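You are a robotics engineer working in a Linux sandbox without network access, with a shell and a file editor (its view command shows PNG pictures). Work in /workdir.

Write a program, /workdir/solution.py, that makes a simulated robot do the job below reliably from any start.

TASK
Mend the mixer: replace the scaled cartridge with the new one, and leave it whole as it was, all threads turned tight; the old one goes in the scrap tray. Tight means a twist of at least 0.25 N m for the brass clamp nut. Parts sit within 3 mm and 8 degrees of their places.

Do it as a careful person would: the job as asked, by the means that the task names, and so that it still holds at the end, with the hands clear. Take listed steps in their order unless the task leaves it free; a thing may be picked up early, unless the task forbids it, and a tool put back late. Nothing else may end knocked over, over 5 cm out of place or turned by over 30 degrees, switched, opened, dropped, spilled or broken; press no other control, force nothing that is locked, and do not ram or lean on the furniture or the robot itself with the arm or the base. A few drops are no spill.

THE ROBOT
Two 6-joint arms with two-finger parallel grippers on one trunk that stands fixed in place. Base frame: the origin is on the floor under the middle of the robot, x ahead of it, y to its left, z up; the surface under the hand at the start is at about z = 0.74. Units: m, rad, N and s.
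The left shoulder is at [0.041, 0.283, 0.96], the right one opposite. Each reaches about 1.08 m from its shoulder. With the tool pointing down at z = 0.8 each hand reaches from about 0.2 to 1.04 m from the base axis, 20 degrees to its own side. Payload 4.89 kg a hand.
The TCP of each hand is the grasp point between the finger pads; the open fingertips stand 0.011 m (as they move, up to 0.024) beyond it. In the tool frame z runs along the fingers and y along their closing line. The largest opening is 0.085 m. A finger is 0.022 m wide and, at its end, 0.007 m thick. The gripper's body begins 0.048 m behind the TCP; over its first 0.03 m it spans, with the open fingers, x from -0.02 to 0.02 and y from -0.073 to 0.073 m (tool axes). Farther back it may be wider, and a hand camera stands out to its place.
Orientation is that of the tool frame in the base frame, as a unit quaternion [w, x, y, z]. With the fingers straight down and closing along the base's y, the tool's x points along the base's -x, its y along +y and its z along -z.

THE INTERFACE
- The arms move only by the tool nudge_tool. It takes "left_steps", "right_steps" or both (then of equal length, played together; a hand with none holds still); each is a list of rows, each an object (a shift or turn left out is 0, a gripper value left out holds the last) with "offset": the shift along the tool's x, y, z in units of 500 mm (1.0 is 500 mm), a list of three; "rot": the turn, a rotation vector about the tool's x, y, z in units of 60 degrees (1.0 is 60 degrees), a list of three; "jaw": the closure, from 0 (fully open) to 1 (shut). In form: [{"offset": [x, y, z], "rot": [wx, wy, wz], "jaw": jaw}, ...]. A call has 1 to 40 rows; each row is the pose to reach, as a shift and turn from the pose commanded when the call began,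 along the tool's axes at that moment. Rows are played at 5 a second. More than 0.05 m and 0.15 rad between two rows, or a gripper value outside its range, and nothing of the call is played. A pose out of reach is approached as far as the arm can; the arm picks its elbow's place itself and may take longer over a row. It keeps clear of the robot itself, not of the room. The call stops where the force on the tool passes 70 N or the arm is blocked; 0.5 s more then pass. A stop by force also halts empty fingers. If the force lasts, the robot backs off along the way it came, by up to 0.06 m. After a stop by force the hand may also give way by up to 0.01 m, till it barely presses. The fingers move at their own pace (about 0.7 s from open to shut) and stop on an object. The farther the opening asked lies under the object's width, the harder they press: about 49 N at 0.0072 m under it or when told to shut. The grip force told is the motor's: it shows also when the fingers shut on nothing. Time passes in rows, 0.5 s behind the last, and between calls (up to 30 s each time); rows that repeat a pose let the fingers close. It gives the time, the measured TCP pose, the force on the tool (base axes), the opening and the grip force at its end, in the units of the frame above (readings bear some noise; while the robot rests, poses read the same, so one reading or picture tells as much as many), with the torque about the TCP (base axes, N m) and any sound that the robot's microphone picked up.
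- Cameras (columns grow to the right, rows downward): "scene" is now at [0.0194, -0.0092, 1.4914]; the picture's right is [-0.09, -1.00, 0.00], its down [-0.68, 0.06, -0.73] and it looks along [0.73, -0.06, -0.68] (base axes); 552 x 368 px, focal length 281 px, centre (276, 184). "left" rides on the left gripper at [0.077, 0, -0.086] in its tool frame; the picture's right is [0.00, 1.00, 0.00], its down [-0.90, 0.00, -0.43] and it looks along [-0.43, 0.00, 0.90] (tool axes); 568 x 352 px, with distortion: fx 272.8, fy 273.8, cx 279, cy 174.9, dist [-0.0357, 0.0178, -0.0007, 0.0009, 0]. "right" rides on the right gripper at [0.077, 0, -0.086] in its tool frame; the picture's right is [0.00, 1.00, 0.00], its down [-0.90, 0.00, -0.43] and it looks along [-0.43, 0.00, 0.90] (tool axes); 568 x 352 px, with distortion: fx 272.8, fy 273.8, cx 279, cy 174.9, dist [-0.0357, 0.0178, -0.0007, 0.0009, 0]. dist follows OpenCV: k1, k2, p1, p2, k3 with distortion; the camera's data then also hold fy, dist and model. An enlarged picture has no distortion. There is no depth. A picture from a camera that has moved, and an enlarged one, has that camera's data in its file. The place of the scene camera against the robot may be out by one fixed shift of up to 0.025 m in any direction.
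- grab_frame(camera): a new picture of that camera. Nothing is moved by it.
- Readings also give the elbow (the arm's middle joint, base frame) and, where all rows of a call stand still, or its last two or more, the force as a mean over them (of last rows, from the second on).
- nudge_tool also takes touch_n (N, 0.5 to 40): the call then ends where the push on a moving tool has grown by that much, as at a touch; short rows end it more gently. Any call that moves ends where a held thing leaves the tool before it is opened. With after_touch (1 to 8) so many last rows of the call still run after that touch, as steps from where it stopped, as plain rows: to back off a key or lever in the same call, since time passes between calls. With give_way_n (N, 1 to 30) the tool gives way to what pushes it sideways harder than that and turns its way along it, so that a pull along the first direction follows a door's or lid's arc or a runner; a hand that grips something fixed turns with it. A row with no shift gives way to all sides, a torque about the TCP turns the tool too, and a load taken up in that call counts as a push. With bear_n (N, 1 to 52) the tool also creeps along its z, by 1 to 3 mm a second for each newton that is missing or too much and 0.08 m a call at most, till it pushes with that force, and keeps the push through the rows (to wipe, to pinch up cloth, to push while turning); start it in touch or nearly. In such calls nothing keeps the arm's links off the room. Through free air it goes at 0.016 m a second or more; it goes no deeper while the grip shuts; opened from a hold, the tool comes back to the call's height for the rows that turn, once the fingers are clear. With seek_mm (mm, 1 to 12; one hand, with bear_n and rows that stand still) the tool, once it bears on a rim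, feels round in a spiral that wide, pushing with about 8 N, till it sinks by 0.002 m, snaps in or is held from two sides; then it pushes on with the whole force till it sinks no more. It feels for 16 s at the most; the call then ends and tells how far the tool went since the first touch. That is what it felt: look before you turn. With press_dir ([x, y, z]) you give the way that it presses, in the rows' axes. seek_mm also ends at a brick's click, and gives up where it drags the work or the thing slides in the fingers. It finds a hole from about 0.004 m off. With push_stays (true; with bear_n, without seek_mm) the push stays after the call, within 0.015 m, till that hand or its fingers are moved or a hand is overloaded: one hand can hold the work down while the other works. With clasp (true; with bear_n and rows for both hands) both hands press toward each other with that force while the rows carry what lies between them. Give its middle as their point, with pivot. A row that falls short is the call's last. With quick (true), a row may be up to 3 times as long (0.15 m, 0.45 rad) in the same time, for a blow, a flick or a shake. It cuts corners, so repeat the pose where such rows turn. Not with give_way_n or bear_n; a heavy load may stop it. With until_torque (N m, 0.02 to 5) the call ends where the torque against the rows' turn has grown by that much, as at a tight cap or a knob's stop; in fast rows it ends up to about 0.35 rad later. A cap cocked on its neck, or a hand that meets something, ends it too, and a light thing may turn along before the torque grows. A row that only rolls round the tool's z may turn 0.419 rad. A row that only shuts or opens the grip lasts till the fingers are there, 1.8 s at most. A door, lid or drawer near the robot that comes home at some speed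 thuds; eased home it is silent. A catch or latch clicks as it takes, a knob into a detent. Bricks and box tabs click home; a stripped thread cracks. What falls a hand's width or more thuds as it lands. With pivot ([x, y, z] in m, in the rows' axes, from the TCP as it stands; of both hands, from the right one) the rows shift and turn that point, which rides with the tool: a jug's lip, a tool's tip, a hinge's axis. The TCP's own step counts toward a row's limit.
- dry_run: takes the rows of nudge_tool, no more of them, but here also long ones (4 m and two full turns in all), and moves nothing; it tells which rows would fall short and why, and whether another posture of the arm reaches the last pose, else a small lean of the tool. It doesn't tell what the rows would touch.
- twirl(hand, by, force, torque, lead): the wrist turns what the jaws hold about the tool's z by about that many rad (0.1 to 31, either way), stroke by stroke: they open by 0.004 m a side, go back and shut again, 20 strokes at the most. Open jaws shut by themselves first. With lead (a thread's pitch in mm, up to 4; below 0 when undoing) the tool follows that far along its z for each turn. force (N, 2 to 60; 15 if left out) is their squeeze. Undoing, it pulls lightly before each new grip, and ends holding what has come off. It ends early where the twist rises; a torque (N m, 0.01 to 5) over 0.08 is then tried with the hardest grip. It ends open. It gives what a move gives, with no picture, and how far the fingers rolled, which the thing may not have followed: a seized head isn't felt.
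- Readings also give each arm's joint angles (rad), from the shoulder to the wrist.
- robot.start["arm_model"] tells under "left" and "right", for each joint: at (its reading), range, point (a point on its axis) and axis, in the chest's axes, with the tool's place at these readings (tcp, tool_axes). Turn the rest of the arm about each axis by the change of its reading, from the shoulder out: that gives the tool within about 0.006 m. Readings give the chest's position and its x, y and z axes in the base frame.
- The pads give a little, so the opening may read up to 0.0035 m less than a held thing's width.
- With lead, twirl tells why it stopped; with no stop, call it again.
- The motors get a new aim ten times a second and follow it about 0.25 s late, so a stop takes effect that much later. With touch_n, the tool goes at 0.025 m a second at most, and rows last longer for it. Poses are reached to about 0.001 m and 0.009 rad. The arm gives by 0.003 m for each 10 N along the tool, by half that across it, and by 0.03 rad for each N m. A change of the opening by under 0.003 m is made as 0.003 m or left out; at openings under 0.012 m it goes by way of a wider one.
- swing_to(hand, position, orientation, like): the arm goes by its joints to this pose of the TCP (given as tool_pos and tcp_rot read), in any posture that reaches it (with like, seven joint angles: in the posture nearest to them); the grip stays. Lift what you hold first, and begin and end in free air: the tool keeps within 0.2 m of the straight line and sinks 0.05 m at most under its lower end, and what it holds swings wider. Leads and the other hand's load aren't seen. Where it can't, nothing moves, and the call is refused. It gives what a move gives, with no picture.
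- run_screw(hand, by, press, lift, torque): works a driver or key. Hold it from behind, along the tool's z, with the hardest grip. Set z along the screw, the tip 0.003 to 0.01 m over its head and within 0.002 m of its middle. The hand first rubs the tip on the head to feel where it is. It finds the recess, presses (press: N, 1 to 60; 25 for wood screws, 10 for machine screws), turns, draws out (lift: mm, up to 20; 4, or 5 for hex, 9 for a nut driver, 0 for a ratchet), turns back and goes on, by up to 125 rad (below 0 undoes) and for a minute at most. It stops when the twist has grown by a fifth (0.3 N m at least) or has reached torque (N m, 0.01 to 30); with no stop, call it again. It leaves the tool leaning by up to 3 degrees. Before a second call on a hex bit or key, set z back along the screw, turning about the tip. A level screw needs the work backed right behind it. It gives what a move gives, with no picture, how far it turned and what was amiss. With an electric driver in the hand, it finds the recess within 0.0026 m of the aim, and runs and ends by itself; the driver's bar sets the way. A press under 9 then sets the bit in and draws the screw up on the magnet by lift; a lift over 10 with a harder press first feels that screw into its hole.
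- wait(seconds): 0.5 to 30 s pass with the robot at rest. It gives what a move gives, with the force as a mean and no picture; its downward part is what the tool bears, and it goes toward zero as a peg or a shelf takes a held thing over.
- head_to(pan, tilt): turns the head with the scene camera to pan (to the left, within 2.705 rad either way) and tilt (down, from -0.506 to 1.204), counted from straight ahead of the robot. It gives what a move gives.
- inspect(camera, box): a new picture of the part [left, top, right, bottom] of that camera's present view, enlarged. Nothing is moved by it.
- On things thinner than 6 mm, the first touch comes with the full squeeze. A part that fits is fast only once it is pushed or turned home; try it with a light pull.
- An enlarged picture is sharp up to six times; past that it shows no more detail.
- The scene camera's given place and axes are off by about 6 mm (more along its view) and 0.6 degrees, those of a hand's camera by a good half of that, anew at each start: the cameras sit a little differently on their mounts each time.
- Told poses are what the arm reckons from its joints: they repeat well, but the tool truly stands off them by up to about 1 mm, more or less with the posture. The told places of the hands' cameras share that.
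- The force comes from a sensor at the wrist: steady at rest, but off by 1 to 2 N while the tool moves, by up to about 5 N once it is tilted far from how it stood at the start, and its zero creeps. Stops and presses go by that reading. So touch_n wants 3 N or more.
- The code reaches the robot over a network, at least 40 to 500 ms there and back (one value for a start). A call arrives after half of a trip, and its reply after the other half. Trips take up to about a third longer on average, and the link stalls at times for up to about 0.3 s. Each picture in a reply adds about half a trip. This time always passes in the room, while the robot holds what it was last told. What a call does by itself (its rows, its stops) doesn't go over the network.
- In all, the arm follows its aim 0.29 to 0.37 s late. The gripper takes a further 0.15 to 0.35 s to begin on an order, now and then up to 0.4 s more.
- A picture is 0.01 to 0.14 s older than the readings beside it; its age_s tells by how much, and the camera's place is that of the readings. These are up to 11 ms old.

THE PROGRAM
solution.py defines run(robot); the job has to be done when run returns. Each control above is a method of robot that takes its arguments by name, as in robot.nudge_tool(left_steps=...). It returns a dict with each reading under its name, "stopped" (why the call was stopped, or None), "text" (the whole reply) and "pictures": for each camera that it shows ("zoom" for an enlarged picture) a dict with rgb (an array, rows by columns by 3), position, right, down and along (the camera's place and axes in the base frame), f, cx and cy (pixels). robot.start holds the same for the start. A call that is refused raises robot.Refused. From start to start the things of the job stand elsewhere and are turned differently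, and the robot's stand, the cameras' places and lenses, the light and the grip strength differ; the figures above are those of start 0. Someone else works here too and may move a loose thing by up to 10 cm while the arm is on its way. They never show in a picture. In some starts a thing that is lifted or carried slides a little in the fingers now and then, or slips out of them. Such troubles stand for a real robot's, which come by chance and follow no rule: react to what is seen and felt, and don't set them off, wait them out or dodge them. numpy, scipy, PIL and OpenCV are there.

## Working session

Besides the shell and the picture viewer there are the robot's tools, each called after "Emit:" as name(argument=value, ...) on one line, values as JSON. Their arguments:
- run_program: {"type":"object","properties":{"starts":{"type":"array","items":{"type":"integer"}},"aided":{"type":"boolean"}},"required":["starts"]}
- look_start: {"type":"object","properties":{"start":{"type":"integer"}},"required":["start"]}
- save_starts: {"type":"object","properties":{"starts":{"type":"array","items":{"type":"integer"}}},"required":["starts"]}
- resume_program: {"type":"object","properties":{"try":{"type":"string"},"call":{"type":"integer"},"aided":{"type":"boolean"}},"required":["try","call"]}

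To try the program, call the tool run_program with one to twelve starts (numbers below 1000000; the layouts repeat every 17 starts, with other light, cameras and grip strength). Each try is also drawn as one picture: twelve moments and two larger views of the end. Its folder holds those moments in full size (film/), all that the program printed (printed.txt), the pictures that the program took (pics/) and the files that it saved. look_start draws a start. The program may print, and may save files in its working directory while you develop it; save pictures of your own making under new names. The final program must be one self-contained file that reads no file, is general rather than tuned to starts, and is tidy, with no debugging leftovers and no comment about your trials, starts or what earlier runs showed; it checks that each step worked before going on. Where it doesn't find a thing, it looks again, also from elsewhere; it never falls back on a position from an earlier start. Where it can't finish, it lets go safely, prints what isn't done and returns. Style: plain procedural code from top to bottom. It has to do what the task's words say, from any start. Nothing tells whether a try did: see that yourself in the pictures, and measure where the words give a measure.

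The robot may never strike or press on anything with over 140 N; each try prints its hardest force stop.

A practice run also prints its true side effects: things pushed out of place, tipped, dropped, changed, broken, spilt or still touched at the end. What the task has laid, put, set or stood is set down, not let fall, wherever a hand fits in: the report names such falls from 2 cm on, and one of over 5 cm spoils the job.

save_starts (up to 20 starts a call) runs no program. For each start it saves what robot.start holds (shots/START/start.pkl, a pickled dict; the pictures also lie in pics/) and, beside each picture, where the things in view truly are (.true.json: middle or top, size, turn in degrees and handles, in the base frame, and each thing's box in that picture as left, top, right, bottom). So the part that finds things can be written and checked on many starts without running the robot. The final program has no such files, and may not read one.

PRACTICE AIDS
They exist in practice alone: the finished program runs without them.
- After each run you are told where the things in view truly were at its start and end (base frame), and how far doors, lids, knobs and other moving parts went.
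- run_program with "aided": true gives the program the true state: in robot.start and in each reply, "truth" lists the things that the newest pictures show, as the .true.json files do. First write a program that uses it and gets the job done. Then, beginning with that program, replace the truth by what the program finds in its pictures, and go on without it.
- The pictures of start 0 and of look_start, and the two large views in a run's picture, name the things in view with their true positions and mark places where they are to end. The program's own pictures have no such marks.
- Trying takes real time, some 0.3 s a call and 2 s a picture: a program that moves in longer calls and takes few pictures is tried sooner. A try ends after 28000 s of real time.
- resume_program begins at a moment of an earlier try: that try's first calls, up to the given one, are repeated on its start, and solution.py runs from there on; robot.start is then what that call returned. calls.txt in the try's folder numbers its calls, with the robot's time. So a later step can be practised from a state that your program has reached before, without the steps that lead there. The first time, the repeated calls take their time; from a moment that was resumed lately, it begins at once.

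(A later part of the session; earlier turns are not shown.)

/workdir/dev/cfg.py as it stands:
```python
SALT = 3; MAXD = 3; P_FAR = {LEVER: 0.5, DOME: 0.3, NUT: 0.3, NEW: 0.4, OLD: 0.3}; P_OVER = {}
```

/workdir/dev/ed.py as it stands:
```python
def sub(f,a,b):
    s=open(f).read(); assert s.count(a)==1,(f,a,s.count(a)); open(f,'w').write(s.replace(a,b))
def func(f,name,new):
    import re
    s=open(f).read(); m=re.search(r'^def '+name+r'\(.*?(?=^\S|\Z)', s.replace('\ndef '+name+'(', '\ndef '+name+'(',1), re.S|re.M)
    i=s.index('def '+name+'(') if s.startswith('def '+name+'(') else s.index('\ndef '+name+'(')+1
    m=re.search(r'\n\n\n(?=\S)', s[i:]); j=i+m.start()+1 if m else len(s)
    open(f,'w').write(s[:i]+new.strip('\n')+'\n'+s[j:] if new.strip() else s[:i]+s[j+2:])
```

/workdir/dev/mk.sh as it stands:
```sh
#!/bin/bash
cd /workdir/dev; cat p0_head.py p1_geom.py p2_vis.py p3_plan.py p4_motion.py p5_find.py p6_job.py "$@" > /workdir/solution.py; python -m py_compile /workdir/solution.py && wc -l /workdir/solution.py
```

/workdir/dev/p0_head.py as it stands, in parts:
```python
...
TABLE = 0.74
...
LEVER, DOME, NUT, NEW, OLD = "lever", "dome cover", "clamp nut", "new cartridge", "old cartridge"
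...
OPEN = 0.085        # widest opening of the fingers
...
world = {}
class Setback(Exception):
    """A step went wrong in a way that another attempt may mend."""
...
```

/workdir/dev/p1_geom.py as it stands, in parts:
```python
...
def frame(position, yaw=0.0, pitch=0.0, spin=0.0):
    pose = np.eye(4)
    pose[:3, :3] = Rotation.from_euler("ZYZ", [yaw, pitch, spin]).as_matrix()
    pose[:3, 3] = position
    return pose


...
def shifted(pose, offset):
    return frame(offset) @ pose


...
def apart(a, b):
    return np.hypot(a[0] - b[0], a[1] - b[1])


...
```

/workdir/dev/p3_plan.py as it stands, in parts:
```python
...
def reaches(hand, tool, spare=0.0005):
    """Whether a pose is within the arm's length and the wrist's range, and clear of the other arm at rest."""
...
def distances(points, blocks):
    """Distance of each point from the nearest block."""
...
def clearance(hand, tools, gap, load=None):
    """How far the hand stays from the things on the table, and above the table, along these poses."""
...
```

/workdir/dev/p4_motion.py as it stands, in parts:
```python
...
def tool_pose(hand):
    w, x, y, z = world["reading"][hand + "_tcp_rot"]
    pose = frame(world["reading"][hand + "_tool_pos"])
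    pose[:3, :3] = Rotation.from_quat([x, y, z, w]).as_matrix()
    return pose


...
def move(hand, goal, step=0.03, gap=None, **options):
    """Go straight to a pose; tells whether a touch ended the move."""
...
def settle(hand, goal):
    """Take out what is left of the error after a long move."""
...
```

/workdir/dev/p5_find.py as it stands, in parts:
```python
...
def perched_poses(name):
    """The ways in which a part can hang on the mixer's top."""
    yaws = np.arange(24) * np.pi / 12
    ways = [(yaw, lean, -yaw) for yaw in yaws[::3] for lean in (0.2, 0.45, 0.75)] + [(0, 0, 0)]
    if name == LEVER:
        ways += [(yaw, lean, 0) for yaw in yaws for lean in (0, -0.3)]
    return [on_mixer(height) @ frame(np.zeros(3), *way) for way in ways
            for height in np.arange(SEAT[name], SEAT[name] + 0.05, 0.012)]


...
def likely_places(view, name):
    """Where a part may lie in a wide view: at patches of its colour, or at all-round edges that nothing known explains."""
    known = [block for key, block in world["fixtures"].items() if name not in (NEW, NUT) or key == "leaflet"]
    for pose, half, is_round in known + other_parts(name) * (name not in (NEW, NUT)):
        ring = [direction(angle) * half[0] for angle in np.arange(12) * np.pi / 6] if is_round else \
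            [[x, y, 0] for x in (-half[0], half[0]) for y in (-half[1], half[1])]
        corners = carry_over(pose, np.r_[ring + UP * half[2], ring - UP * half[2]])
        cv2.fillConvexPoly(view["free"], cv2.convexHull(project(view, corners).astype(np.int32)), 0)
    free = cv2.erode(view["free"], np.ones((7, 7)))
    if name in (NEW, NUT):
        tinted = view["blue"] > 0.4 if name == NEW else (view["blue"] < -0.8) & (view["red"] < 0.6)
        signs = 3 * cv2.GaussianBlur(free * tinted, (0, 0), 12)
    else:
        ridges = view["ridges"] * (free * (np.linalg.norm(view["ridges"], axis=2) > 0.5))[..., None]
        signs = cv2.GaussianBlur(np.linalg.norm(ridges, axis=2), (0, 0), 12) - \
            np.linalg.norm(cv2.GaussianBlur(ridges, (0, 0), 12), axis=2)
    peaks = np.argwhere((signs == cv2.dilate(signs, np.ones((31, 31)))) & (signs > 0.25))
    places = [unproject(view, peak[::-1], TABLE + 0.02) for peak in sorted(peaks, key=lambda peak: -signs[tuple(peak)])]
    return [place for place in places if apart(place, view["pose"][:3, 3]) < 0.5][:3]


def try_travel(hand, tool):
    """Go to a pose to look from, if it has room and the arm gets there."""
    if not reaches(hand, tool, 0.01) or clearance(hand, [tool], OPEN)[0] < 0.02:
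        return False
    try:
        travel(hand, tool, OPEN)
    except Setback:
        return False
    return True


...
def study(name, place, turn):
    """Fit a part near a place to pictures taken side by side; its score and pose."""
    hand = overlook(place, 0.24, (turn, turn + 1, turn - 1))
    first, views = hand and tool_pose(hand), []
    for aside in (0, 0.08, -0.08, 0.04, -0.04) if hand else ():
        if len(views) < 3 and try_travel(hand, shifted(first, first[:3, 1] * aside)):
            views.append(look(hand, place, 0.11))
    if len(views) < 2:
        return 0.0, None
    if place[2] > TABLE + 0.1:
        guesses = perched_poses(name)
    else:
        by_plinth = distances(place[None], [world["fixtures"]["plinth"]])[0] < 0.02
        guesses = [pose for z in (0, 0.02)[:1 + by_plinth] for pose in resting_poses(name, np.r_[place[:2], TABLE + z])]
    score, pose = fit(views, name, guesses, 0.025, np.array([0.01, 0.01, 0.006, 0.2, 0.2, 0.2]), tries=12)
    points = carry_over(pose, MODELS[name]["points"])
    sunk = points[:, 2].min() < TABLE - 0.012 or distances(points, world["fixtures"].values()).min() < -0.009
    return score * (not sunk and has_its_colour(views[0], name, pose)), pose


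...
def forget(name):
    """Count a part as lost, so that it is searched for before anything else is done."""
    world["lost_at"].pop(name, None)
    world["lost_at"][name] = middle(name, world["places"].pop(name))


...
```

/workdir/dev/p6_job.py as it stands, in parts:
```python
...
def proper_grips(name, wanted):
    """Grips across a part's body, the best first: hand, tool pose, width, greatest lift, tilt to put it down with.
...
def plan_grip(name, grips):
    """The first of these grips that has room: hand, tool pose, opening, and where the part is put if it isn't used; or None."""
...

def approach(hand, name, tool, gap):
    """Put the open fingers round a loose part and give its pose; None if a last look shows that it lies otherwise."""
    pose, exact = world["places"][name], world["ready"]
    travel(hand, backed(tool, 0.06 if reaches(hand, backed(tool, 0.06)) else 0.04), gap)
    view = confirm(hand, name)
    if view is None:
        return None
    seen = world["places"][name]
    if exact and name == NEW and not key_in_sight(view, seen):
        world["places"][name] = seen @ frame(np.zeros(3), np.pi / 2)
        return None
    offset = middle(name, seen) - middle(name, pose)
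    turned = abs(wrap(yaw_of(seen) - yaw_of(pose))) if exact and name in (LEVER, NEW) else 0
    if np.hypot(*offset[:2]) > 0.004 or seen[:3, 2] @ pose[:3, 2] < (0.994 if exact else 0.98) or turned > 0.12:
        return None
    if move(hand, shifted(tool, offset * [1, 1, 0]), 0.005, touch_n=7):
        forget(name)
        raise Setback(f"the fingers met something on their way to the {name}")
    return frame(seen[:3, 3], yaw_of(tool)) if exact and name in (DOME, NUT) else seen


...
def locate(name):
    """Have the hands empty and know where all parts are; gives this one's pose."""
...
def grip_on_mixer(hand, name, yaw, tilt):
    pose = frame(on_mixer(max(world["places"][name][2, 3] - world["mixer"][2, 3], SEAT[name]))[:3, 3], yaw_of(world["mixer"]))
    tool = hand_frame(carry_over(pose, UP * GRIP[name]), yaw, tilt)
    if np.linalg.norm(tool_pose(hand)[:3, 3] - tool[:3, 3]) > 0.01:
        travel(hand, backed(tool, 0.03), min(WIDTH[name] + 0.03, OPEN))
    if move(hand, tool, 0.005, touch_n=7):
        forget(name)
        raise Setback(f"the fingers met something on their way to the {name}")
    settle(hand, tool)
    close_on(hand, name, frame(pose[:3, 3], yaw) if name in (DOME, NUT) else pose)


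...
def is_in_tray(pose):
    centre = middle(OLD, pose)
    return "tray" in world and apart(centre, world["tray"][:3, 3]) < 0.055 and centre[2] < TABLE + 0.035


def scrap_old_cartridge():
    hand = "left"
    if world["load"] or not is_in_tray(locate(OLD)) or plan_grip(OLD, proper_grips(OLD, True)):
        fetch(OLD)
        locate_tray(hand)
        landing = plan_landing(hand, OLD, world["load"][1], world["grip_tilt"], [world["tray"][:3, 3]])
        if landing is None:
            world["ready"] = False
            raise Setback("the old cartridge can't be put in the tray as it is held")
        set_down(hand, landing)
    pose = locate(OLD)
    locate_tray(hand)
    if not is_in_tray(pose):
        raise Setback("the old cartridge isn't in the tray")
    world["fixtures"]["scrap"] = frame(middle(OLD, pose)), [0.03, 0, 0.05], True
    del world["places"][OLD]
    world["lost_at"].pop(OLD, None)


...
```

```bash
cd /workdir; f=runs/022_start19/printed.txt; n=$(grep -n "INJECT new" $f | cut -d: -f1); tail -n +$((n-3)) $f | grep -vE "^#.*(move<travel)" | cut -c1-230 | head -50
```

```text
#233 [425] close_on<get_hold<fetch r [ 0.5612 -0.0785  0.7844] y142.3 t-0.1 F[0.3, 0.3, 0.8] Tz0.01 w0.0348  
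     INJECT new cartridge far=True pitch=-0.02
#237 [438] note_slip<play<move r [0.7421 0.0063 0.9261] y6.5 t-1.2 F[0.1, 0.1, 0.3] Tz0.01 w0.0  
Trying again: the new cartridge slipped out of the fingers
#238 [440] move<back_off r [0.7421 0.0063 0.9261] y6.5 t-1.2 F[0.0, -0.2, 0.3] Tz0.01 w0.0  
     fit#54 study<search<locate<fetch lever n=3 2s s=0.57 p=[ 0.6587 -0.1986  0.7383] c=[ 0.6253 -0.197   0.7548] yaw=-3.4 lean=3.1 TRUE [0.625, -0.197, 0.759] z0=0.74 yaw=-3 tilt=0
     fit#57 study<search<locate<fetch dome cover n=3 1s s=0.62 p=[ 0.7695 -0.2272  0.7381] c=[ 0.7696 -0.2272  0.7591] yaw=-0.0 lean=0.5 TRUE [0.77, -0.229, 0.761] z0=0.74 yaw=5 tilt=0
     fit#60 study<search<locate<fetch clamp nut n=3 1s s=0.83 p=[ 0.6558 -0.3919  0.7387] c=[ 0.656  -0.3923  0.7547] yaw=14.6 lean=1.5 TRUE [0.657, -0.394, 0.756] z0=0.74 yaw=63 tilt=0
     fit#64 study<search<locate<fetch new cartridge n=3 1s s=0.29 p=[0.7585 0.0011 0.7591] c=[0.7767 0.01   0.7647] yaw=44.9 lean=74.6 TRUE [0.764, 0.018, 0.854] z0=0.819 yaw=22 tilt=61
     fit#67 study<search<locate<fetch new cartridge n=3 2s s=0.33 p=[0.7419 0.0201 0.8665] c=[0.7352 0.0117 0.8846] yaw=17.4 lean=30.7 TRUE [0.764, 0.018, 0.854] z0=0.819 yaw=22 tilt=61
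     fit#70 study<search<locate<fetch new cartridge n=3 1s s=0.35 p=[ 0.7246 -0.0449  0.7497] c=[ 0.7258 -0.0239  0.7506] yaw=89.1 lean=87.5 TRUE [0.764, 0.018, 0.854] z0=0.819 yaw=22 tilt=61
     fit#73 study<search<locate<fetch new cartridge n=3 1s s=0.29 p=[0.7192 0.0591 0.7598] c=[0.7371 0.0693 0.764 ] yaw=38.8 lean=78.3 TRUE [0.764, 0.018, 0.854] z0=0.819 yaw=22 tilt=61
     fit#77 study<search<locate<fetch new cartridge n=3 1s s=0.33 p=[0.7366 0.087  0.7439] c=[0.7575 0.0862 0.7449] yaw=0.4 lean=87.3 TRUE [0.764, 0.018, 0.854] z0=0.819 yaw=22 tilt=61
     fit#81 study<search<locate<fetch new cartridge n=3 1s s=0.31 p=[ 0.7834 -0.0622  0.7472] c=[ 0.7833 -0.0413  0.7494] yaw=97.3 lean=83.9 TRUE [0.764, 0.018, 0.854] z0=0.819 yaw=22 tilt=61
     fit#91 study<search<locate<fetch new cartridge n=3 1s s=0.32 p=[0.7587 0.0695 0.7511] c=[0.7403 0.0646 0.7599] yaw=-149.7 lean=65.3 TRUE [0.764, 0.018, 0.854] z0=0.819 yaw=22 tilt=61
     fit#94 study<search<locate<fetch new cartridge n=3 1s s=0.35 p=[0.7574 0.0103 0.8114] c=[0.7497 0.0079 0.8308] yaw=1.0 lean=22.7 TRUE [0.764, 0.018, 0.854] z0=0.819 yaw=22 tilt=61
     fit#97 study<search<locate<fetch new cartridge n=3 1s s=0.41 p=[ 0.7268 -0.065   0.7537] c=[ 0.7269 -0.0443  0.7574] yaw=100.9 lean=79.9 TRUE [0.764, 0.018, 0.854] z0=0.819 yaw=22 tilt=61
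     fit#100 study<search<locate<fetch new cartridge n=3 1s s=0.39 p=[0.7809 0.0697 0.7517] c=[0.76   0.0699 0.7493] yaw=173.3 lean=96.7 TRUE [0.764, 0.018, 0.854] z0=0.819 yaw=22 tilt=61
     fit#104 study<search<locate<fetch new cartridge n=3 1s s=0.34 p=[0.7032 0.0682 0.7517] c=[0.7241 0.0698 0.7526] yaw=5.9 lean=87.4 TRUE [0.764, 0.018, 0.854] z0=0.819 yaw=22 tilt=61
     fit#108 study<search<locate<fetch new cartridge n=3 1s s=0.30 p=[0.7182 0.0395 0.7529] c=[0.7186 0.0601 0.7572] yaw=100.7 lean=78.3 TRUE [0.764, 0.018, 0.854] z0=0.819 yaw=22 tilt=61
     fit#118 study<search<locate<fetch new cartridge n=3 1s s=0.30 p=[ 0.7631 -0.0013  0.753 ] c=[0.7733 0.0171 0.7535] yaw=61.8 lean=88.6 TRUE [0.764, 0.018, 0.854] z0=0.819 yaw=22 tilt=61
     fit#121 study<search<locate<fetch new cartridge n=3 1s s=0.48 p=[0.7404 0.0012 0.8369] c=[0.7562 0.0111 0.8466] yaw=19.3 lean=62.6 TRUE [0.764, 0.018, 0.854] z0=0.819 yaw=22 tilt=61
     fit#124 study<search<locate<fetch new cartridge n=3 1s s=0.30 p=[ 0.7621 -0.0444  0.7419] c=[ 0.7613 -0.0449  0.7628] yaw=62.7 lean=2.6 TRUE [0.764, 0.018, 0.854] z0=0.819 yaw=22 tilt=61
     fit#127 study<search<locate<fetch new cartridge n=3 1s s=0.38 p=[0.6995 0.0689 0.7558] c=[0.7205 0.0682 0.7554] yaw=-3.2 lean=91.2 TRUE [0.764, 0.018, 0.854] z0=0.819 yaw=22 tilt=61
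     fit#131 study<search<locate<fetch new cartridge n=3 1s s=0.31 p=[ 0.7567 -0.0067  0.7588] c=[0.7669 0.0117 0.7578] yaw=58.8 lean=92.9 TRUE [0.764, 0.018, 0.854] z0=0.819 yaw=22 tilt=61
     fit#135 study<search<locate<fetch new cartridge n=3 2s s=0.28 p=[ 0.7062 -0.0475  0.7553] c=[ 0.7271 -0.0469  0.7546] yaw=-0.4 lean=92.0 TRUE [0.764, 0.018, 0.854] z0=0.819 yaw=22 tilt=61
Stopped, as the new cartridge isn't to be found. Not done: fit the new cartridge; tighten the clamp nut; fit the dome cover; fit the lever
END                                                                                                                                                                                                                                   
```

```bash
cd /workdir; f=runs/022_start26/printed.txt; n=$(grep -n "INJECT old" $f | cut -d: -f1); tail -n +$((n-3)) $f | grep -vE "^#.*(move<travel)" | cut -c1-230 | head -70
```

```text
#197 [286] nudge<pull_off<take_off l [0.75   0.0104 0.8663] y-21.4 t17.1 F[-3.5, 1.0, -16.5] Tz-0.04 w0.0343  
#198 [287] nudge<pull_off<take_off l [0.7494 0.0114 0.8807] y-21.3 t17.6 F[-1.0, -0.5, -0.7] Tz0.01 w0.0343  
#199 [289] move<take_off<get_hold l [0.7493 0.0112 0.8997] y-21.4 t17.5 F[-0.8, 0.0, -1.0] Tz-0.02 w0.0343  
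     INJECT old cartridge far=True pitch=0.19
#201 [296] note_slip<play<move l [0.605  0.1719 0.9372] y-11.1 t28.2 F[-0.5, 0.6, -0.3] Tz-0.04 w0.0  
Trying again: the old cartridge slipped out of the fingers
#202 [297] move<back_off l [0.605  0.1719 0.9372] y-11.1 t28.2 F[-0.8, 0.5, 0.1] Tz-0.03 w0.0  
     fit#46 study<search<locate<scrap_old_cartridge new cartridge n=3 1s s=0.75 p=[ 0.7086 -0.1582  0.7398] c=[ 0.7085 -0.1582  0.7608] yaw=68.1 lean=0.1 TRUE [0.711, -0.159, 0.773] z0=0.74 yaw=157 tilt=0
     fit#49 study<search<locate<scrap_old_cartridge lever n=3 2s s=0.67 p=[ 0.7468 -0.229   0.7394] c=[ 0.7229 -0.2066  0.7571] yaw=-44.1 lean=1.8 TRUE [0.723, -0.208, 0.759] z0=0.74 yaw=-43 tilt=0
     fit#52 study<search<locate<scrap_old_cartridge dome cover n=3 1s s=0.66 p=[ 0.588  -0.1394  0.7387] c=[ 0.5882 -0.1395  0.7597] yaw=-0.0 lean=0.5 TRUE [0.589, -0.14, 0.761] z0=0.74 yaw=15 tilt=0
     fit#55 study<search<locate<scrap_old_cartridge clamp nut n=3 1s s=0.82 p=[ 0.8168 -0.1524  0.7401] c=[ 0.8171 -0.1525  0.7561] yaw=-0.0 lean=1.0 TRUE [0.818, -0.154, 0.756] z0=0.74 yaw=-90 tilt=0
     fit#59 study<search<locate<scrap_old_cartridge old cartridge n=3 1s s=0.60 p=[0.627  0.1991 0.7593] c=[0.6415 0.2143 0.7594] yaw=46.4 lean=89.8 TRUE [0.649, 0.223, 0.762] z0=0.736 yaw=48 tilt=91
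     fit#60 confirm<approach<get_hold<fetch old cartridge n=1 0s s=0.57 p=[0.6252 0.195  0.7576] c=[0.6399 0.21   0.757 ] yaw=44.1 lean=91.9 TRUE [0.649, 0.223, 0.762] z0=0.736 yaw=48 tilt=91
     fit#61 confirm<approach<get_hold<fetch old cartridge n=1 0s s=0.56 p=[0.6237 0.1933 0.7567] c=[0.6383 0.2084 0.7558] yaw=44.0 lean=92.3 TRUE [0.649, 0.223, 0.762] z0=0.736 yaw=48 tilt=91
#260 [376] move<approach<get_hold l [0.6411 0.2115 0.7677] y-134.6 t29.9 F[-2.9, 1.6, 3.0] Tz0.2 w0.0473  the force on the tool changed by as much as was asked 
Trying again: the fingers met something on their way to the old cartridge
#261 [378] move<back_off l [0.6413 0.2116 0.8401] y-134.6 t29.9 F[-2.0, 0.5, 1.4] Tz0.14 w0.0473  
     fit#64 study<search<locate<scrap_old_cartridge old cartridge n=3 1s s=0.66 p=[0.6285 0.1966 0.754 ] c=[0.6432 0.2116 0.7538] yaw=44.8 lean=90.8 TRUE [0.649, 0.223, 0.762] z0=0.736 yaw=48 tilt=91
     fit#65 confirm<approach<get_hold<fetch old cartridge n=1 0s s=0.61 p=[0.6227 0.1929 0.7565] c=[0.6373 0.2079 0.7556] yaw=44.4 lean=92.3 TRUE [0.649, 0.223, 0.762] z0=0.736 yaw=48 tilt=91
     fit#66 confirm<approach<get_hold<fetch old cartridge n=1 0s s=0.57 p=[0.6236 0.1928 0.7571] c=[0.6381 0.208  0.7563] yaw=44.9 lean=92.3 TRUE [0.649, 0.223, 0.762] z0=0.736 yaw=48 tilt=91
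#277 [399] move<approach<get_hold l [0.6411 0.2109 0.7679] y-134.1 t29.7 F[-1.3, 0.9, 2.9] Tz0.08 w0.0473  the force on the tool changed by as much as was asked 
Trying again: the fingers met something on their way to the old cartridge
#278 [401] move<back_off l [0.641  0.2108 0.84  ] y-134.0 t29.6 F[-1.5, 0.3, 0.8] Tz0.09 w0.0473  
     fit#69 study<search<locate<scrap_old_cartridge old cartridge n=3 1s s=0.67 p=[0.6259 0.1973 0.7605] c=[0.6408 0.2121 0.7609] yaw=45.5 lean=88.9 TRUE [0.649, 0.222, 0.762] z0=0.736 yaw=48 tilt=91
     fit#70 confirm<approach<get_hold<fetch old cartridge n=1 0s s=0.55 p=[0.6272 0.197  0.7594] c=[0.6418 0.2121 0.759 ] yaw=45.3 lean=91.0 TRUE [0.649, 0.222, 0.762] z0=0.736 yaw=48 tilt=91
#296 [435] move<approach<get_hold l [0.6451 0.2153 0.7678] y-134.9 t29.7 F[-1.5, 1.3, 1.3] Tz0.16 w0.0473  the force on the tool changed by as much as was asked 
Trying again: the fingers met something on their way to the old cartridge
#297 [438] move<back_off l [0.6447 0.2154 0.8403] y-134.9 t29.7 F[-1.5, 1.6, 1.3] Tz0.14 w0.0473  
     fit#73 study<search<locate<scrap_old_cartridge old cartridge n=3 1s s=0.63 p=[0.6259 0.1974 0.7594] c=[0.6405 0.2125 0.7595] yaw=46.2 lean=89.7 TRUE [0.648, 0.222, 0.762] z0=0.736 yaw=48 tilt=91
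     fit#74 confirm<approach<get_hold<fetch old cartridge n=1 0s s=0.53 p=[0.6242 0.1932 0.7578] c=[0.6389 0.2082 0.7571] yaw=44.3 lean=91.7 TRUE [0.648, 0.222, 0.762] z0=0.736 yaw=48 tilt=91
     fit#75 confirm<approach<get_hold<fetch old cartridge n=1 0s s=0.55 p=[0.6233 0.1918 0.7569] c=[0.6378 0.2069 0.7561] yaw=44.5 lean=92.2 TRUE [0.648, 0.222, 0.762] z0=0.736 yaw=48 tilt=91
#318 [473] move<approach<get_hold l [0.6412 0.2105 0.7678] y-134.3 t30.3 F[-2.7, 1.6, 1.8] Tz0.19 w0.0473  the force on the tool changed by as much as was asked 
Trying again: the fingers met something on their way to the old cartridge
#319 [476] move<back_off l [0.6407 0.2105 0.8399] y-134.3 t30.2 F[-1.7, 1.1, 1.4] Tz0.14 w0.0473  
     fit#78 study<search<locate<scrap_old_cartridge old cartridge n=3 1s s=0.65 p=[0.628  0.1956 0.7543] c=[0.6427 0.2105 0.754 ] yaw=44.9 lean=90.8 TRUE [0.648, 0.222, 0.762] z0=0.736 yaw=48 tilt=91
     fit#79 confirm<approach<get_hold<fetch old cartridge n=1 0s s=0.57 p=[0.6226 0.1916 0.7566] c=[0.6373 0.2066 0.7557] yaw=44.3 lean=92.3 TRUE [0.648, 0.222, 0.762] z0=0.736 yaw=48 tilt=91
     fit#80 confirm<approach<get_hold<fetch old cartridge n=1 0s s=0.58 p=[0.6227 0.1919 0.7567] c=[0.6373 0.2069 0.7559] yaw=44.3 lean=92.2 TRUE [0.648, 0.222, 0.762] z0=0.736 yaw=48 tilt=91
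#335 [497] move<approach<get_hold l [0.6399 0.2099 0.7679] y-134.0 t30.0 F[-2.4, 1.6, 2.0] Tz0.24 w0.0473  the force on the tool changed by as much as was asked 
Trying again: the fingers met something on their way to the old cartridge
#336 [499] move<back_off l [0.6397 0.2099 0.8401] y-134.1 t29.8 F[-2.1, 1.0, 1.3] Tz0.17 w0.0473  
     fit#83 study<search<locate<scrap_old_cartridge old cartridge n=3 1s s=0.64 p=[0.626  0.197  0.7598] c=[0.6407 0.212  0.76  ] yaw=45.9 lean=89.4 TRUE [0.648, 0.222, 0.762] z0=0.736 yaw=48 tilt=91
     fit#84 confirm<approach<get_hold<fetch old cartridge n=1 0s s=0.54 p=[0.6271 0.196  0.7594] c=[0.6417 0.2112 0.7589] yaw=45.3 lean=91.3 TRUE [0.648, 0.222, 0.762] z0=0.736 yaw=48 tilt=91
#354 [532] move<approach<get_hold l [0.6451 0.2151 0.7679] y-134.7 t30.0 F[-1.8, 1.7, 1.4] Tz0.21 w0.0473  the force on the tool changed by as much as was asked 
Trying again: the fingers met something on their way to the old cartridge
#355 [535] move<back_off l [0.6451 0.2152 0.8398] y-134.6 t30.0 F[-1.9, 1.7, 1.1] Tz0.19 w0.0473  
     fit#87 study<search<locate<scrap_old_cartridge old cartridge n=3 1s s=0.63 p=[0.6258 0.1965 0.7592] c=[0.6404 0.2116 0.7593] yaw=46.2 lean=89.7 TRUE [0.648, 0.221, 0.762] z0=0.736 yaw=48 tilt=91
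     fit#88 confirm<approach<get_hold<fetch old cartridge n=1 0s s=0.56 p=[0.6245 0.1934 0.758 ] c=[0.6392 0.2084 0.7573] yaw=44.1 lean=91.9 TRUE [0.648, 0.221, 0.762] z0=0.736 yaw=48 tilt=91
#371 [569] move<approach<get_hold l [0.6429 0.2116 0.7681] y-133.9 t29.5 F[-2.8, 0.6, 2.8] Tz0.21 w0.0473  the force on the tool changed by as much as was asked 
Trying again: the fingers met something on their way to the old cartridge
#372 [571] move<back_off l [0.6427 0.2118 0.8397] y-133.9 t29.6 F[-2.2, 1.6, 1.0] Tz0.2 w0.0473  
     fit#91 study<search<locate<scrap_old_cartridge old cartridge n=3 1s s=0.66 p=[0.6275 0.1941 0.7542] c=[0.6422 0.2091 0.7538] yaw=45.0 lean=91.0 TRUE [0.648, 0.221, 0.762] z0=0.736 yaw=48 tilt=91
     fit#92 confirm<approach<get_hold<fetch old cartridge n=1 0s s=0.58 p=[0.6218 0.1904 0.7565] c=[0.6365 0.2055 0.7557] yaw=44.3 lean=92.2 TRUE [0.648, 0.221, 0.762] z0=0.736 yaw=48 tilt=91
     fit#93 confirm<approach<get_hold<fetch old cartridge n=1 0s s=0.58 p=[0.6227 0.1905 0.7569] c=[0.6372 0.2057 0.7561] yaw=44.9 lean=92.4 TRUE [0.648, 0.221, 0.762] z0=0.736 yaw=48 tilt=91
#387 [591] move<approach<get_hold l [0.6394 0.2085 0.7678] y-134.6 t29.9 F[-3.3, 1.4, 7.8] Tz0.21 w0.0473  
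#388 [593] close_on<get_hold<fetch l [0.6395 0.2084 0.7694] y-134.6 t29.7 F[-3.4, 4.0, 12.7] Tz0.15 w0.0351  
     fit#94 measure_grasp<set_down<get_hold<fetch old cartridge n=1 0s s=0.67 p=[ 0.5296 -0.021   0.7737] c=[ 0.5296 -0.0207  0.7947] yaw=-40.3 lean=0.8 TRUE [0.53, -0.014, 0.813] z0=0.779 yaw=-131 tilt=1
#394 [610] move<feel_down<set_down l [ 0.5281 -0.0073  0.7604] y100.5 t-62.9 F[-3.6, 1.2, 3.8] Tz0.53 w0.0351  the force on the tool changed by as much as was asked 
#395 [612] let_go<set_down<get_hold l [ 0.5281 -0.0073  0.7604] y100.5 t-62.9 F[-4.1, 1.4, 3.6] Tz0.54 w0.0551  
#396 [614] move<set_down<get_hold l [0.5175 0.0455 0.7881] y100.8 t-62.6 F[-3.8, 1.1, 3.1] Tz0.52 w0.0551  
     fit#95 confirm<set_down<get_hold<fetch old cartridge n=1 0s s=0.64 p=[ 0.5295 -0.0207  0.7344] c=[ 0.5297 -0.0209  0.7554] yaw=-36.2 lean=0.9 TRUE [0.531, -0.014, 0.773] z0=0.74 yaw=-129 tilt=0
     fit#96 confirm<approach<get_hold<fetch old cartridge n=1 0s s=0.62 p=[ 0.5327 -0.0164  0.7331] c=[ 0.5326 -0.0166  0.7541] yaw=-41.9 lean=0.7 TRUE [0.531, -0.014, 0.773] z0=0.74 yaw=-129 tilt=0
     fit#97 confirm<approach<get_hold<fetch old cartridge n=1 0s s=0.65 p=[ 0.5326 -0.0158  0.733 ] c=[ 0.5325 -0.0159  0.754 ] yaw=-40.7 lean=0.5 TRUE [0.531, -0.014, 0.773] z0=0.74 yaw=-129 tilt=0
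#406 [629] move<approach<get_hold l [ 0.5326 -0.0168  0.7782] y-27.1 t0.2 F[-0.1, 0.0, -0.1] Tz-0.01 w0.0705  
#407 [630] close_on<get_hold<fetch l [ 0.5325 -0.0168  0.7785] y-27.1 t0.2 F[-0.6, 0.4, 1.5] Tz0.0 w0.0343  
     fit#99 measure_grasp<set_down<scrap_old_cartridge old cartridge n=1 0s s=0.61 p=[0.6301 0.1992 0.7777] c=[0.6305 0.1992 0.7987] yaw=-20.3 lean=1.0 TRUE [0.628, 0.201, 0.818] z0=0.785 yaw=-110 tilt=1
#414 [644] move<feel_down<set_down l [0.6309 0.1983 0.7825] y-8.6 t0.1 F[-1.0, -0.3, 0.0] Tz-0.01 w0.0343  the force on the tool changed by as much as was asked 
#415 [645] let_go<set_down<scrap_old_cartridge l [0.6309 0.1983 0.7825] y-8.6 t0.1 F[-1.1, -0.2, -0.2] Tz-0.01 w0.0551  
#416 [647] move<set_down<scrap_old_cartridge l [0.6303 0.1985 0.8423] y-8.6 t0.1 F[0.0, 0.5, -0.6] Tz-0.03 w0.0551  
     fit#100 confirm<set_down<scrap_old_cartridge old cartridge n=1 0s s=0.60 p=[0.6305 0.1995 0.7369] c=[0.6306 0.1994 0.7579] yaw=-18.4 lean=0.4 TRUE [0.628, 0.201, 0.777] z0=0.744 yaw=-110 tilt=0
Done: put the old cartridge in the scrap tray
```

```bash
cd /workdir; f=runs/022_start35/printed.txt; n=$(grep -n "INJECT clamp" $f | cut -d: -f1); tail -n +$((n-3)) $f | grep -vE "^#.*(move<travel)" | cut -c1-230 | head -30; f=runs/022_start15/printed.txt; grep -n -B6 "Stopped" $f | cut -c1-200; tail -n 8 $f | cut -c1-200
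```

```text
#134 [216] nudge<unscrew<take_off r [ 0.7001 -0.0396  0.8595] y140.5 t0.0 F[0.3, 0.1, -1.6] Tz-0.01 w0.0503  
#135 [219] move<take_off<get_hold r [ 0.7    -0.0398  0.9306] y140.5 t0.0 F[0.0, 0.0, -1.6] Tz0.0 w0.0503  
     INJECT clamp nut far=True pitch=-0.46
#138 [228] note_slip<play<move r [ 0.5864 -0.1643  0.9187] y59.7 t-26.6 F[1.2, -0.6, -0.2] Tz-0.06 w0.0  
Trying again: the clamp nut slipped out of the fingers
#139 [229] move<back_off r [ 0.5864 -0.1644  0.9187] y59.7 t-26.6 F[1.0, -0.8, -0.4] Tz-0.06 w0.0  
     fit#24 study<search<locate<strip new cartridge n=3 1s s=0.73 p=[ 0.7644 -0.2304  0.7401] c=[ 0.7643 -0.2303  0.7611] yaw=-12.9 lean=0.5 TRUE [0.765, -0.23, 0.773] z0=0.74 yaw=166 tilt=0
     fit#27 study<search<locate<strip lever n=3 2s s=0.70 p=[ 0.6267 -0.1774  0.7671] c=[ 0.5959 -0.1642  0.751 ] yaw=156.1 lean=176.3 TRUE [0.596, -0.165, 0.754] z0=0.731 yaw=158 tilt=175
     fit#30 study<search<locate<strip dome cover n=3 1s s=0.60 p=[ 0.6568 -0.3098  0.7391] c=[ 0.6571 -0.3098  0.7601] yaw=-0.0 lean=0.8 TRUE [0.657, -0.31, 0.761] z0=0.74 yaw=3 tilt=0
     fit#34 study<search<locate<strip clamp nut n=3 2s s=0.40 p=[ 0.7191 -0.0357  0.7675] c=[ 0.7136 -0.0358  0.7826] yaw=-179.8 lean=20.1 TRUE [0.7, -0.04, 0.841] z0=0.825 yaw=0 tilt=0
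     fit#38 study<search<locate<strip clamp nut n=2 1s s=0.42 p=[0.6994 0.0128 0.766 ] c=[ 0.7002 -0.0032  0.7654] yaw=-87.2 lean=91.9 TRUE [0.165, -0.152, 0.062] z0=0.046 yaw=63 tilt=180
     fit#42 study<search<locate<strip clamp nut n=3 2s s=0.36 p=[ 0.7282 -0.0608  0.7363] c=[ 0.727  -0.0601  0.7523] yaw=-0.1 lean=4.9 TRUE [0.165, -0.152, 0.062] z0=0.046 yaw=63 tilt=180
     fit#46 study<search<locate<strip clamp nut n=3 2s s=0.39 p=[ 0.7219 -0.0425  0.7696] c=[ 0.7159 -0.0407  0.7844] yaw=164.7 lean=23.0 TRUE [0.165, -0.152, 0.062] z0=0.046 yaw=63 tilt=180
     fit#54 study<search<locate<strip clamp nut n=3 1s s=0.43 p=[ 0.7192 -0.0185  0.7558] c=[ 0.7352 -0.0179  0.7558] yaw=2.1 lean=90.0 TRUE [0.165, -0.152, 0.062] z0=0.046 yaw=63 tilt=180
     fit#61 study<search<locate<strip clamp nut n=3 2s s=0.44 p=[ 0.7018 -0.0371  0.7962] c=[ 0.7003 -0.0447  0.7822] yaw=-104.1 lean=151.1 TRUE [0.165, -0.152, 0.062] z0=0.046 yaw=63 tilt=180
     fit#68 study<search<locate<strip clamp nut n=2 1s s=0.41 p=[ 0.7031 -0.0272  0.7645] c=[ 0.7032 -0.035   0.7784] yaw=-101.7 lean=29.2 TRUE [0.165, -0.152, 0.062] z0=0.046 yaw=63 tilt=180
     fit#72 study<search<locate<strip clamp nut n=3 1s s=0.33 p=[ 0.7232 -0.054   0.7601] c=[ 0.7392 -0.0533  0.7598] yaw=2.8 lean=91.1 TRUE [0.165, -0.152, 0.062] z0=0.046 yaw=63 tilt=180
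     fit#76 study<search<locate<strip clamp nut n=3 2s s=0.43 p=[ 0.6989 -0.0416  0.7661] c=[ 0.6905 -0.028   0.7654] yaw=121.9 lean=92.7 TRUE [0.165, -0.152, 0.062] z0=0.046 yaw=63 tilt=180
     fit#81 study<search<locate<strip clamp nut n=3 2s s=0.40 p=[ 0.6907 -0.0554  0.7731] c=[ 0.6934 -0.0511  0.7883] yaw=59.8 lean=18.3 TRUE [0.165, -0.152, 0.062] z0=0.046 yaw=63 tilt=180
Stopped, as the clamp nut isn't to be found. Not done: undo the clamp nut; put the old cartridge in the scrap tray; fit the new cartridge; tighten the clamp nut; fit the dome cover; fit the lever
END                                                                                                                                                                                                                                   
513-#578 [872] move<travel<try_travel r [ 0.1402 -0.0653  0.8897] y-82.4 t17.1 F[-0.2, 0.3, 0.0] Tz0.0 w0.0852  
514-#580 [874] move<travel<try_travel r [ 0.2205 -0.0533  0.8888] y-81.9 t17.0 F[-0.5, 0.1, 0.0] Tz0.0 w0.0852  
515-#581 [875] move<travel<try_travel r [ 0.2185 -0.0551  0.89  ] y-82.7 t17.5 F[-0.3, 0.4, 0.4] Tz0.01 w0.0852  
516-#583 [877] move<travel<try_travel r [ 0.0615 -0.0762  0.89  ] y-82.5 t17.0 F[-0.3, 0.3, -0.1] Tz0.0 w0.0852  
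517-#584 [878] move<travel<try_travel r [ 0.0604 -0.0753  0.89  ] y-82.5 t17.1 F[0.3, 0.2, -0.2] Tz-0.03 w0.0852  
518-     fit#133 study<search<locate<fetch dome cover n=3 1s s=0.12 p=[ 0.1637 -0.1313  0.7712] c=[ 0.1428 -0.1325  0.7706] yaw=-176.7 lean=91.6 TRUE [-1.339, -0.491, 0.028] z0=-0.006 yaw=128 tilt=90
519:Stopped, as the dome cover isn't to be found. Not done: fit the dome cover; fit the lever
#592 [894] move<back_off r [ 0.0603 -0.0753  0.8901] y-82.4 t17.1 F[-0.4, 0.3, 0.1] Tz0.0 w0.0852  
Trying again: the right hand found no way to its place
#593 [895] move<back_off r [ 0.0603 -0.0753  0.89  ] y-82.4 t17.1 F[-0.2, 0.5, 0.1] Tz0.0 w0.0852  
Trying again: the right hand found no way to its place
#594 [896] move<back_off r [ 0.0603 -0.0753  0.89  ] y-82.5 t17.1 F[-0.3, 0.2, 0.3] Tz0.01 w0.0852  
Trying again: the right hand found no way to its place
The hands aren't clear, as it went wrong too often
END                                                                                                                                                                                                     
```

```bash
cd /workdir; cat > dev/nat.py <<'E'
import glob,sys,re
for f in sorted(glob.glob('/workdir/runs/%s/printed.txt'%sys.argv[1])):
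    L=open(f).read().split('\n')
    for i,l in enumerate(L):
        if l.startswith('Trying again') and ('slipped' in l or 'shifted' in l) and not any('INJECT' in x for x in L[max(0,i-4):i]):
            print(f.split('/')[3], l[14:])
            for x in L[i-3:i]: print('      ', x[:170])
            nm=l[18:].split(' s')[0]
            for x in L[i:i+150]:
                if 'fit#' in x and nm+' n=' in x and 'study' in x: print('      ->', x[x.index('s='):][:6], x[x.index('TRUE'):]); break
E
python dev/nat.py '0[12]*' | head -150
```

```text
019_start15 the lever slipped out of the fingers
       #48 [66] nudge<pull_off<take_off r [ 0.6502 -0.0901  0.8942] y-0.3 t-0.2 F[-0.4, 0.0, -0.4] Tz0.0 w0.0461  heard: pop
       #49 [68] move<take_off<strip r [ 0.6499 -0.09    0.928 ] y-0.3 t-0.2 F[-0.4, 0.2, -1.0] Tz-0.02 w0.0461  
       #50 [70] move<travel<set_down r [ 0.6402 -0.2448  0.9218] y1.6 t-0.2 F[-0.1, 0.5, 0.8] Tz0.0 w0.0101  the held thing left the tool heard: thud
020_start17 the lever slipped out of the fingers
       #262 [444] move<fetch<push_on r [ 0.6583 -0.3831  0.7632] y-36.1 t0.1 F[0.3, 0.6, 0.4] Tz0.0 w0.0812  
       #263 [446] close_on<fetch<push_on r [ 0.6583 -0.3831  0.7631] y-36.1 t-0.0 F[0.2, 0.6, 0.6] Tz0.0 w0.0459  
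       #264 [448] move<travel<offer r [ 0.6578 -0.3831  0.8422] y-36.1 t0.1 F[0.5, 0.4, 0.0] Tz0.0 w0.0056  the held thing left the tool 
020_start22 the lever slipped out of the fingers
       #39 [54] move<travel<set_down r [ 0.7004 -0.0398  0.9298] y-0.0 t0.0 F[-0.7, 0.8, -1.1] Tz-0.01 w0.0459  
       #40 [57] move<travel<set_down r [ 0.6294 -0.22    0.9288] y6.7 t0.1 F[-0.3, 1.5, -1.5] Tz-0.01 w0.0459  
       #41 [58] move<travel<set_down r [ 0.6293 -0.2196  0.8697] y6.5 t-0.0 F[-0.1, 0.6, 0.7] Tz0.01 w0.0191  the held thing left the tool heard: thud
020_start22 the old cartridge slipped out of the fingers
       #139 [240] nudge<pull_off<take_off l [ 0.6998 -0.0396  0.8728] y-26.3 t17.2 F[-0.6, -0.1, -7.0] Tz-0.02 w0.0343  
       #140 [242] nudge<pull_off<take_off l [ 0.7002 -0.0399  0.8782] y-26.4 t17.1 F[-0.1, 0.3, -0.5] Tz-0.01 w0.0343  
       #141 [243] move<take_off<scrap_old_cartridge l [ 0.7001 -0.0398  0.9002] y-26.4 t17.2 F[0.0, 0.5, 0.4] Tz-0.04 w0.0155  the held thing left the tool 
020_start22 the clamp nut slipped out of the fingers
       #219 [382] move<fetch<screw_on_nut r [ 0.7179 -0.3401  0.7643] y0.2 t-0.3 F[0.0, -0.1, 0.6] Tz0.01 w0.0851  
       #220 [384] close_on<fetch<screw_on_nut r [ 0.7178 -0.3401  0.7644] y0.2 t-0.3 F[0.6, -0.6, 0.7] Tz0.01 w0.0508  
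       #221 [386] move<travel<offer r [ 0.7179 -0.3399  0.864 ] y0.2 t-0.1 F[-0.1, 0.1, 0.0] Tz-0.03 w0.037  the held thing left the tool 
020_start22 the lever slipped out of the fingers
       #488 [875] close_on<fetch<push_on r [ 0.6747 -0.4451  0.7765] y-19.5 t-0.1 F[-0.2, 0.6, 0.3] Tz-0.01 w0.0455  
       #489 [876] move<travel<set_down r [ 0.6746 -0.4451  0.8599] y-19.5 t-0.1 F[0.1, 0.6, -1.2] Tz-0.03 w0.0455  
       #490 [879] move<travel<set_down r [ 0.6882 -0.3069  0.8593] y22.4 t-28.9 F[0.4, -0.6, -1.0] Tz-0.06 w0.0205  the held thing left the tool 
020_start26 the lever slipped out of the fingers
       #42 [44] nudge<pull_off<take_off r [0.7495 0.0103 0.8951] y-0.1 t0.2 F[0.1, -0.5, -1.0] Tz0.0 w0.046  heard: pop
       #43 [46] move<take_off<strip r [0.7496 0.0104 0.9297] y-0.1 t0.1 F[0.0, -0.4, -1.2] Tz0.0 w0.046  
       #44 [50] move<travel<set_down r [ 0.7688 -0.2597  0.9108] y2.1 t-0.1 F[-0.1, 0.1, 0.6] Tz0.0 w0.0328  the held thing left the tool heard: thud
021_start15 the old cartridge slipped out of the fingers
       #207 [353] move<travel<locate_tray l [ 0.4242 -0.0899  0.8695] y-42.9 t-0.1 F[-0.6, 0.5, -0.4] Tz-0.02 w0.0343  
       #208 [356] move<travel<locate_tray l [0.5201 0.0981 0.9252] y-21.2 t13.0 F[-0.1, 0.8, 0.2] Tz0.0 w0.0139  the held thing left the tool heard: thud
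       #209 [357] note_slip<play<move l [0.5201 0.0982 0.9252] y-21.2 t13.0 F[-0.8, 0.2, 0.3] Tz0.02 w0.0  
      -> s=0.47 TRUE [0.464, 0.124, 0.758] z0=0.734 yaw=126 tilt=90
021_start28 the clamp nut slipped out of the fingers
       #135 [245] nudge<unscrew<take_off r [ 0.7496 -0.0906  0.858 ] y136.1 t-0.1 F[0.3, 0.3, -1.4] Tz0.01 w0.05  
       #136 [248] move<take_off<get_hold r [ 0.7499 -0.0909  0.9277] y136.1 t-0.0 F[0.0, 0.1, -0.1] Tz-0.01 w0.0375  the held thing left the tool 
       #137 [250] note_slip<play<move r [ 0.75   -0.0909  0.9278] y136.1 t-0.0 F[0.2, 0.0, -0.2] Tz-0.02 w0.0  
021_start28 the old cartridge slipped out of the fingers
       #173 [326] move<take_off<get_hold l [ 0.7498 -0.0904  0.9025] y-27.4 t16.9 F[-0.2, 0.2, 0.1] Tz0.01 w0.0345  
       #174 [329] move<travel<locate_tray l [0.694  0.1294 0.9328] y-12.6 t17.2 F[-0.6, -0.6, 1.1] Tz0.03 w0.0  the held thing left the tool heard: thud
       #175 [331] note_slip<play<move l [0.6941 0.1293 0.9328] y-12.6 t17.2 F[-1.1, -0.3, 1.0] Tz0.04 w0.0  
      -> s=0.69 TRUE [0.698, 0.077, 0.773] z0=0.74 yaw=10 tilt=0
021_start28 the lever slipped out of the fingers
       #517 [1051] move<travel<set_down r [ 0.6788 -0.2523  0.8614] y91.9 t-48.8 F[0.4, 2.5, 1.6] Tz0.02 w0.0452  
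       #518 [1053] move<travel<set_down r [ 0.6796 -0.2526  0.8011] y91.7 t-48.9 F[0.7, 2.6, 3.1] Tz-0.03 w0.0187  the held thing left the tool 
       #519 [1054] note_slip<play<move r [ 0.6799 -0.2526  0.8012] y91.6 t-48.9 F[0.4, 2.6, 2.8] Tz0.02 w0.0  
      -> s=0.62 TRUE [0.638, -0.255, 0.759] z0=0.74 yaw=22 tilt=0
021_start28 the lever slipped out of the fingers
       #539 [1092] close_on<get_hold<fetch r [ 0.6672 -0.2436  0.7638] y21.4 t0.2 F[0.4, 0.2, 0.5] Tz0.04 w0.046  
       #540 [1094] move<travel<offer r [ 0.6676 -0.2434  0.8808] y21.4 t0.0 F[0.1, 0.4, -0.5] Tz0.0 w0.0125  the held thing left the tool 
       #541 [1096] note_slip<play<move r [ 0.6676 -0.2434  0.8809] y21.4 t0.0 F[0.3, 0.3, -0.3] Tz-0.01 w0.0  
      -> s=0.67 TRUE [0.668, -0.231, 0.759] z0=0.74 yaw=41 tilt=0
022_start24 the lever slipped out of the fingers
       #413 [687] move<travel<offer r [ 0.8398 -0.2014  0.8401] y6.9 t0.1 F[-0.9, 0.9, -1.4] Tz-0.03 w0.0461  
       #414 [689] move<travel<offer r [ 0.8467 -0.057   0.8955] y2.2 t-0.0 F[-0.6, 0.6, -0.6] Tz-0.02 w0.0  the held thing left the tool heard: thud
       #415 [690] note_slip<play<move r [ 0.8466 -0.0571  0.8959] y2.2 t0.1 F[0.1, 0.5, -1.0] Tz-0.02 w0.0  
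      -> s=0.51 TRUE [0.785, -0.153, 0.759] z0=0.74 yaw=-33 tilt=0
022_start36 the new cartridge slipped out of the fingers
       #192 [297] move<travel<offer r [ 0.5893 -0.2902  0.8597] y121.3 t-0.3 F[-0.9, 0.6, -0.8] Tz0.0 w0.0347  
       #193 [298] move<travel<offer r [ 0.6208 -0.2306  0.8742] y97.1 t-0.2 F[-0.9, 0.3, 0.3] Tz0.01 w0.0  the held thing left the tool heard: thud
       #194 [299] note_slip<play<move r [ 0.6209 -0.2307  0.8743] y97.2 t-0.2 F[-1.0, 0.0, 0.2] Tz0.0 w0.0  
      -> s=0.80 TRUE [0.585, -0.274, 0.773] z0=0.74 yaw=139 tilt=0
022_start36 the lever slipped out of the fingers
       #450 [723] move<travel<set_down r [ 0.745  -0.1943  0.7994] y13.6 t0.2 F[-0.2, 0.4, -0.5] Tz-0.02 w0.0465  
       #451 [724] move<travel<set_down r [ 0.7419 -0.1974  0.814 ] y39.2 t-0.7 F[0.4, 0.3, -0.5] Tz-0.02 w0.0337  the held thing left the tool 
       #452 [725] note_slip<play<move r [ 0.742  -0.1973  0.8142] y39.0 t-0.6 F[0.6, 0.3, -0.4] Tz0.0 w0.0  
      -> s=0.60 TRUE [0.733, -0.149, 0.754] z0=0.731 yaw=102 tilt=175
022_start36 the lever slipped out of the fingers
       #518 [834] close_on<get_hold<fetch r [ 0.7531 -0.1991  0.7703] y-79.4 t0.3 F[-0.4, 0.4, 1.3] Tz-0.01 w0.0459  
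       #519 [837] move<travel<offer r [ 0.7534 -0.2006  0.9394] y-79.4 t0.3 F[0.0, -0.2, -0.4] Tz0.0 w0.0281  the held thing left the tool 
       #520 [838] note_slip<play<move r [ 0.7531 -0.2008  0.9394] y-79.4 t0.3 F[-0.4, 0.9, 0.1] Tz0.0 w0.0  
      -> s=0.65 TRUE [0.904, -0.135, 0.754] z0=0.731 yaw=63 tilt=175
022_start36 the lever slipped out of the fingers
       #577 [927] close_on<get_hold<fetch r [ 0.7495 -0.1995  0.7709] y-70.9 t-0.2 F[-0.3, 0.0, 0.5] Tz0.02 w0.0459  
       #578 [929] move<travel<offer r [ 0.7491 -0.1995  0.8511] y-70.9 t-0.2 F[-0.3, 0.3, 0.1] Tz0.02 w0.0043  the held thing left the tool 
       #579 [930] note_slip<play<move r [ 0.7493 -0.1996  0.8507] y-70.9 t-0.1 F[0.2, -0.2, -0.4] Tz0.0 w0.0  
      -> s=0.62 TRUE [0.742, -0.181, 0.759] z0=0.74 yaw=-75 tilt=0
```

```bash
cd /workdir/dev; cat > e11.py <<'E'
from ed import *
sub('p6_job.py', """    if move(hand, shifted(tool, offset * [1, 1, 0]), 0.005, touch_n=7):
        forget(name)
        raise Setback(f"the fingers met something on their way to the {name}")
    return frame(seen""", """    reach_round(hand, name, shifted(tool, offset * [1, 1, 0]))
    return frame(seen""")
sub('p6_job.py', """    if move(hand, tool, 0.005, touch_n=7):
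        forget(name)
        raise Setback(f"the fingers met something on their way to the {name}")
    settle(hand, tool)""", """    reach_round(hand, name, tool)
    settle(hand, tool)""")
sub('p6_job.py', """def approach(hand, name, tool, gap):""", '''def reach_round(hand, name, tool):
    """Go the last bit to a grip, ready to stop at a touch."""
    if move(hand, tool, 0.005, touch_n=7) and np.linalg.norm(tool_pose(hand)[:3, 3] - tool[:3, 3]) > 0.003:
        forget(name)
        raise Setback(f"the fingers met something on their way to the {name}")


def approach(hand, name, tool, gap):''')
sub('p6_job.py', """    if world["load"] or not is_in_tray(locate(OLD)) or plan_grip(OLD, proper_grips(OLD, True)):""", """    if world["load"] or not is_in_tray(locate(OLD)):""")
sub('p5_find.py', """    sunk = points[:, 2].min() < TABLE - 0.012 or distances(points, world["fixtures"].values()).min() < -0.009
""", """    solids = [block for key, block in world["fixtures"].items() if key != "collar"]
    sunk = points[:, 2].min() < TABLE - 0.012 or distances(points, solids).min() < -0.009
""")
sub('p5_find.py', """for lean in (0.2, 0.45, 0.75)] + [(0, 0, 0)]""", """for lean in (0.2, 0.45, 0.75, 1.1)] + [(0, 0, 0)]""")
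sub('p5_find.py', """    return [place for place in places if apart(place, view["pose"][:3, 3]) < 0.5][:3]""",
 """    return [place for place in places if apart(place, view["pose"][:3, 3]) < 0.5 and apart(place, world["mixer"][:3, 3]) < 0.7
            and place[0] > world["mixer"][0, 3] - 0.42][:3]""")
sub('p5_find.py', """    if not reaches(hand, tool, 0.01) or clearance(hand, [tool], OPEN)[0] < 0.02:""", """    if tool[0, 3] < 0.25 or not reaches(hand, tool, 0.01) or clearance(hand, [tool], OPEN)[0] < 0.02:""")
E
python e11.py; echo 'SALT = 4; MAXD = 3; P_FAR = {}; P_OVER = {LEVER: 0.35, DOME: 0.35, NUT: 0.35, NEW: 0.6, OLD: 0.35}' > cfg.py; ./mk.sh dbg.py inj.py cfg.py
```

```text
1517 /workdir/solution.py
```

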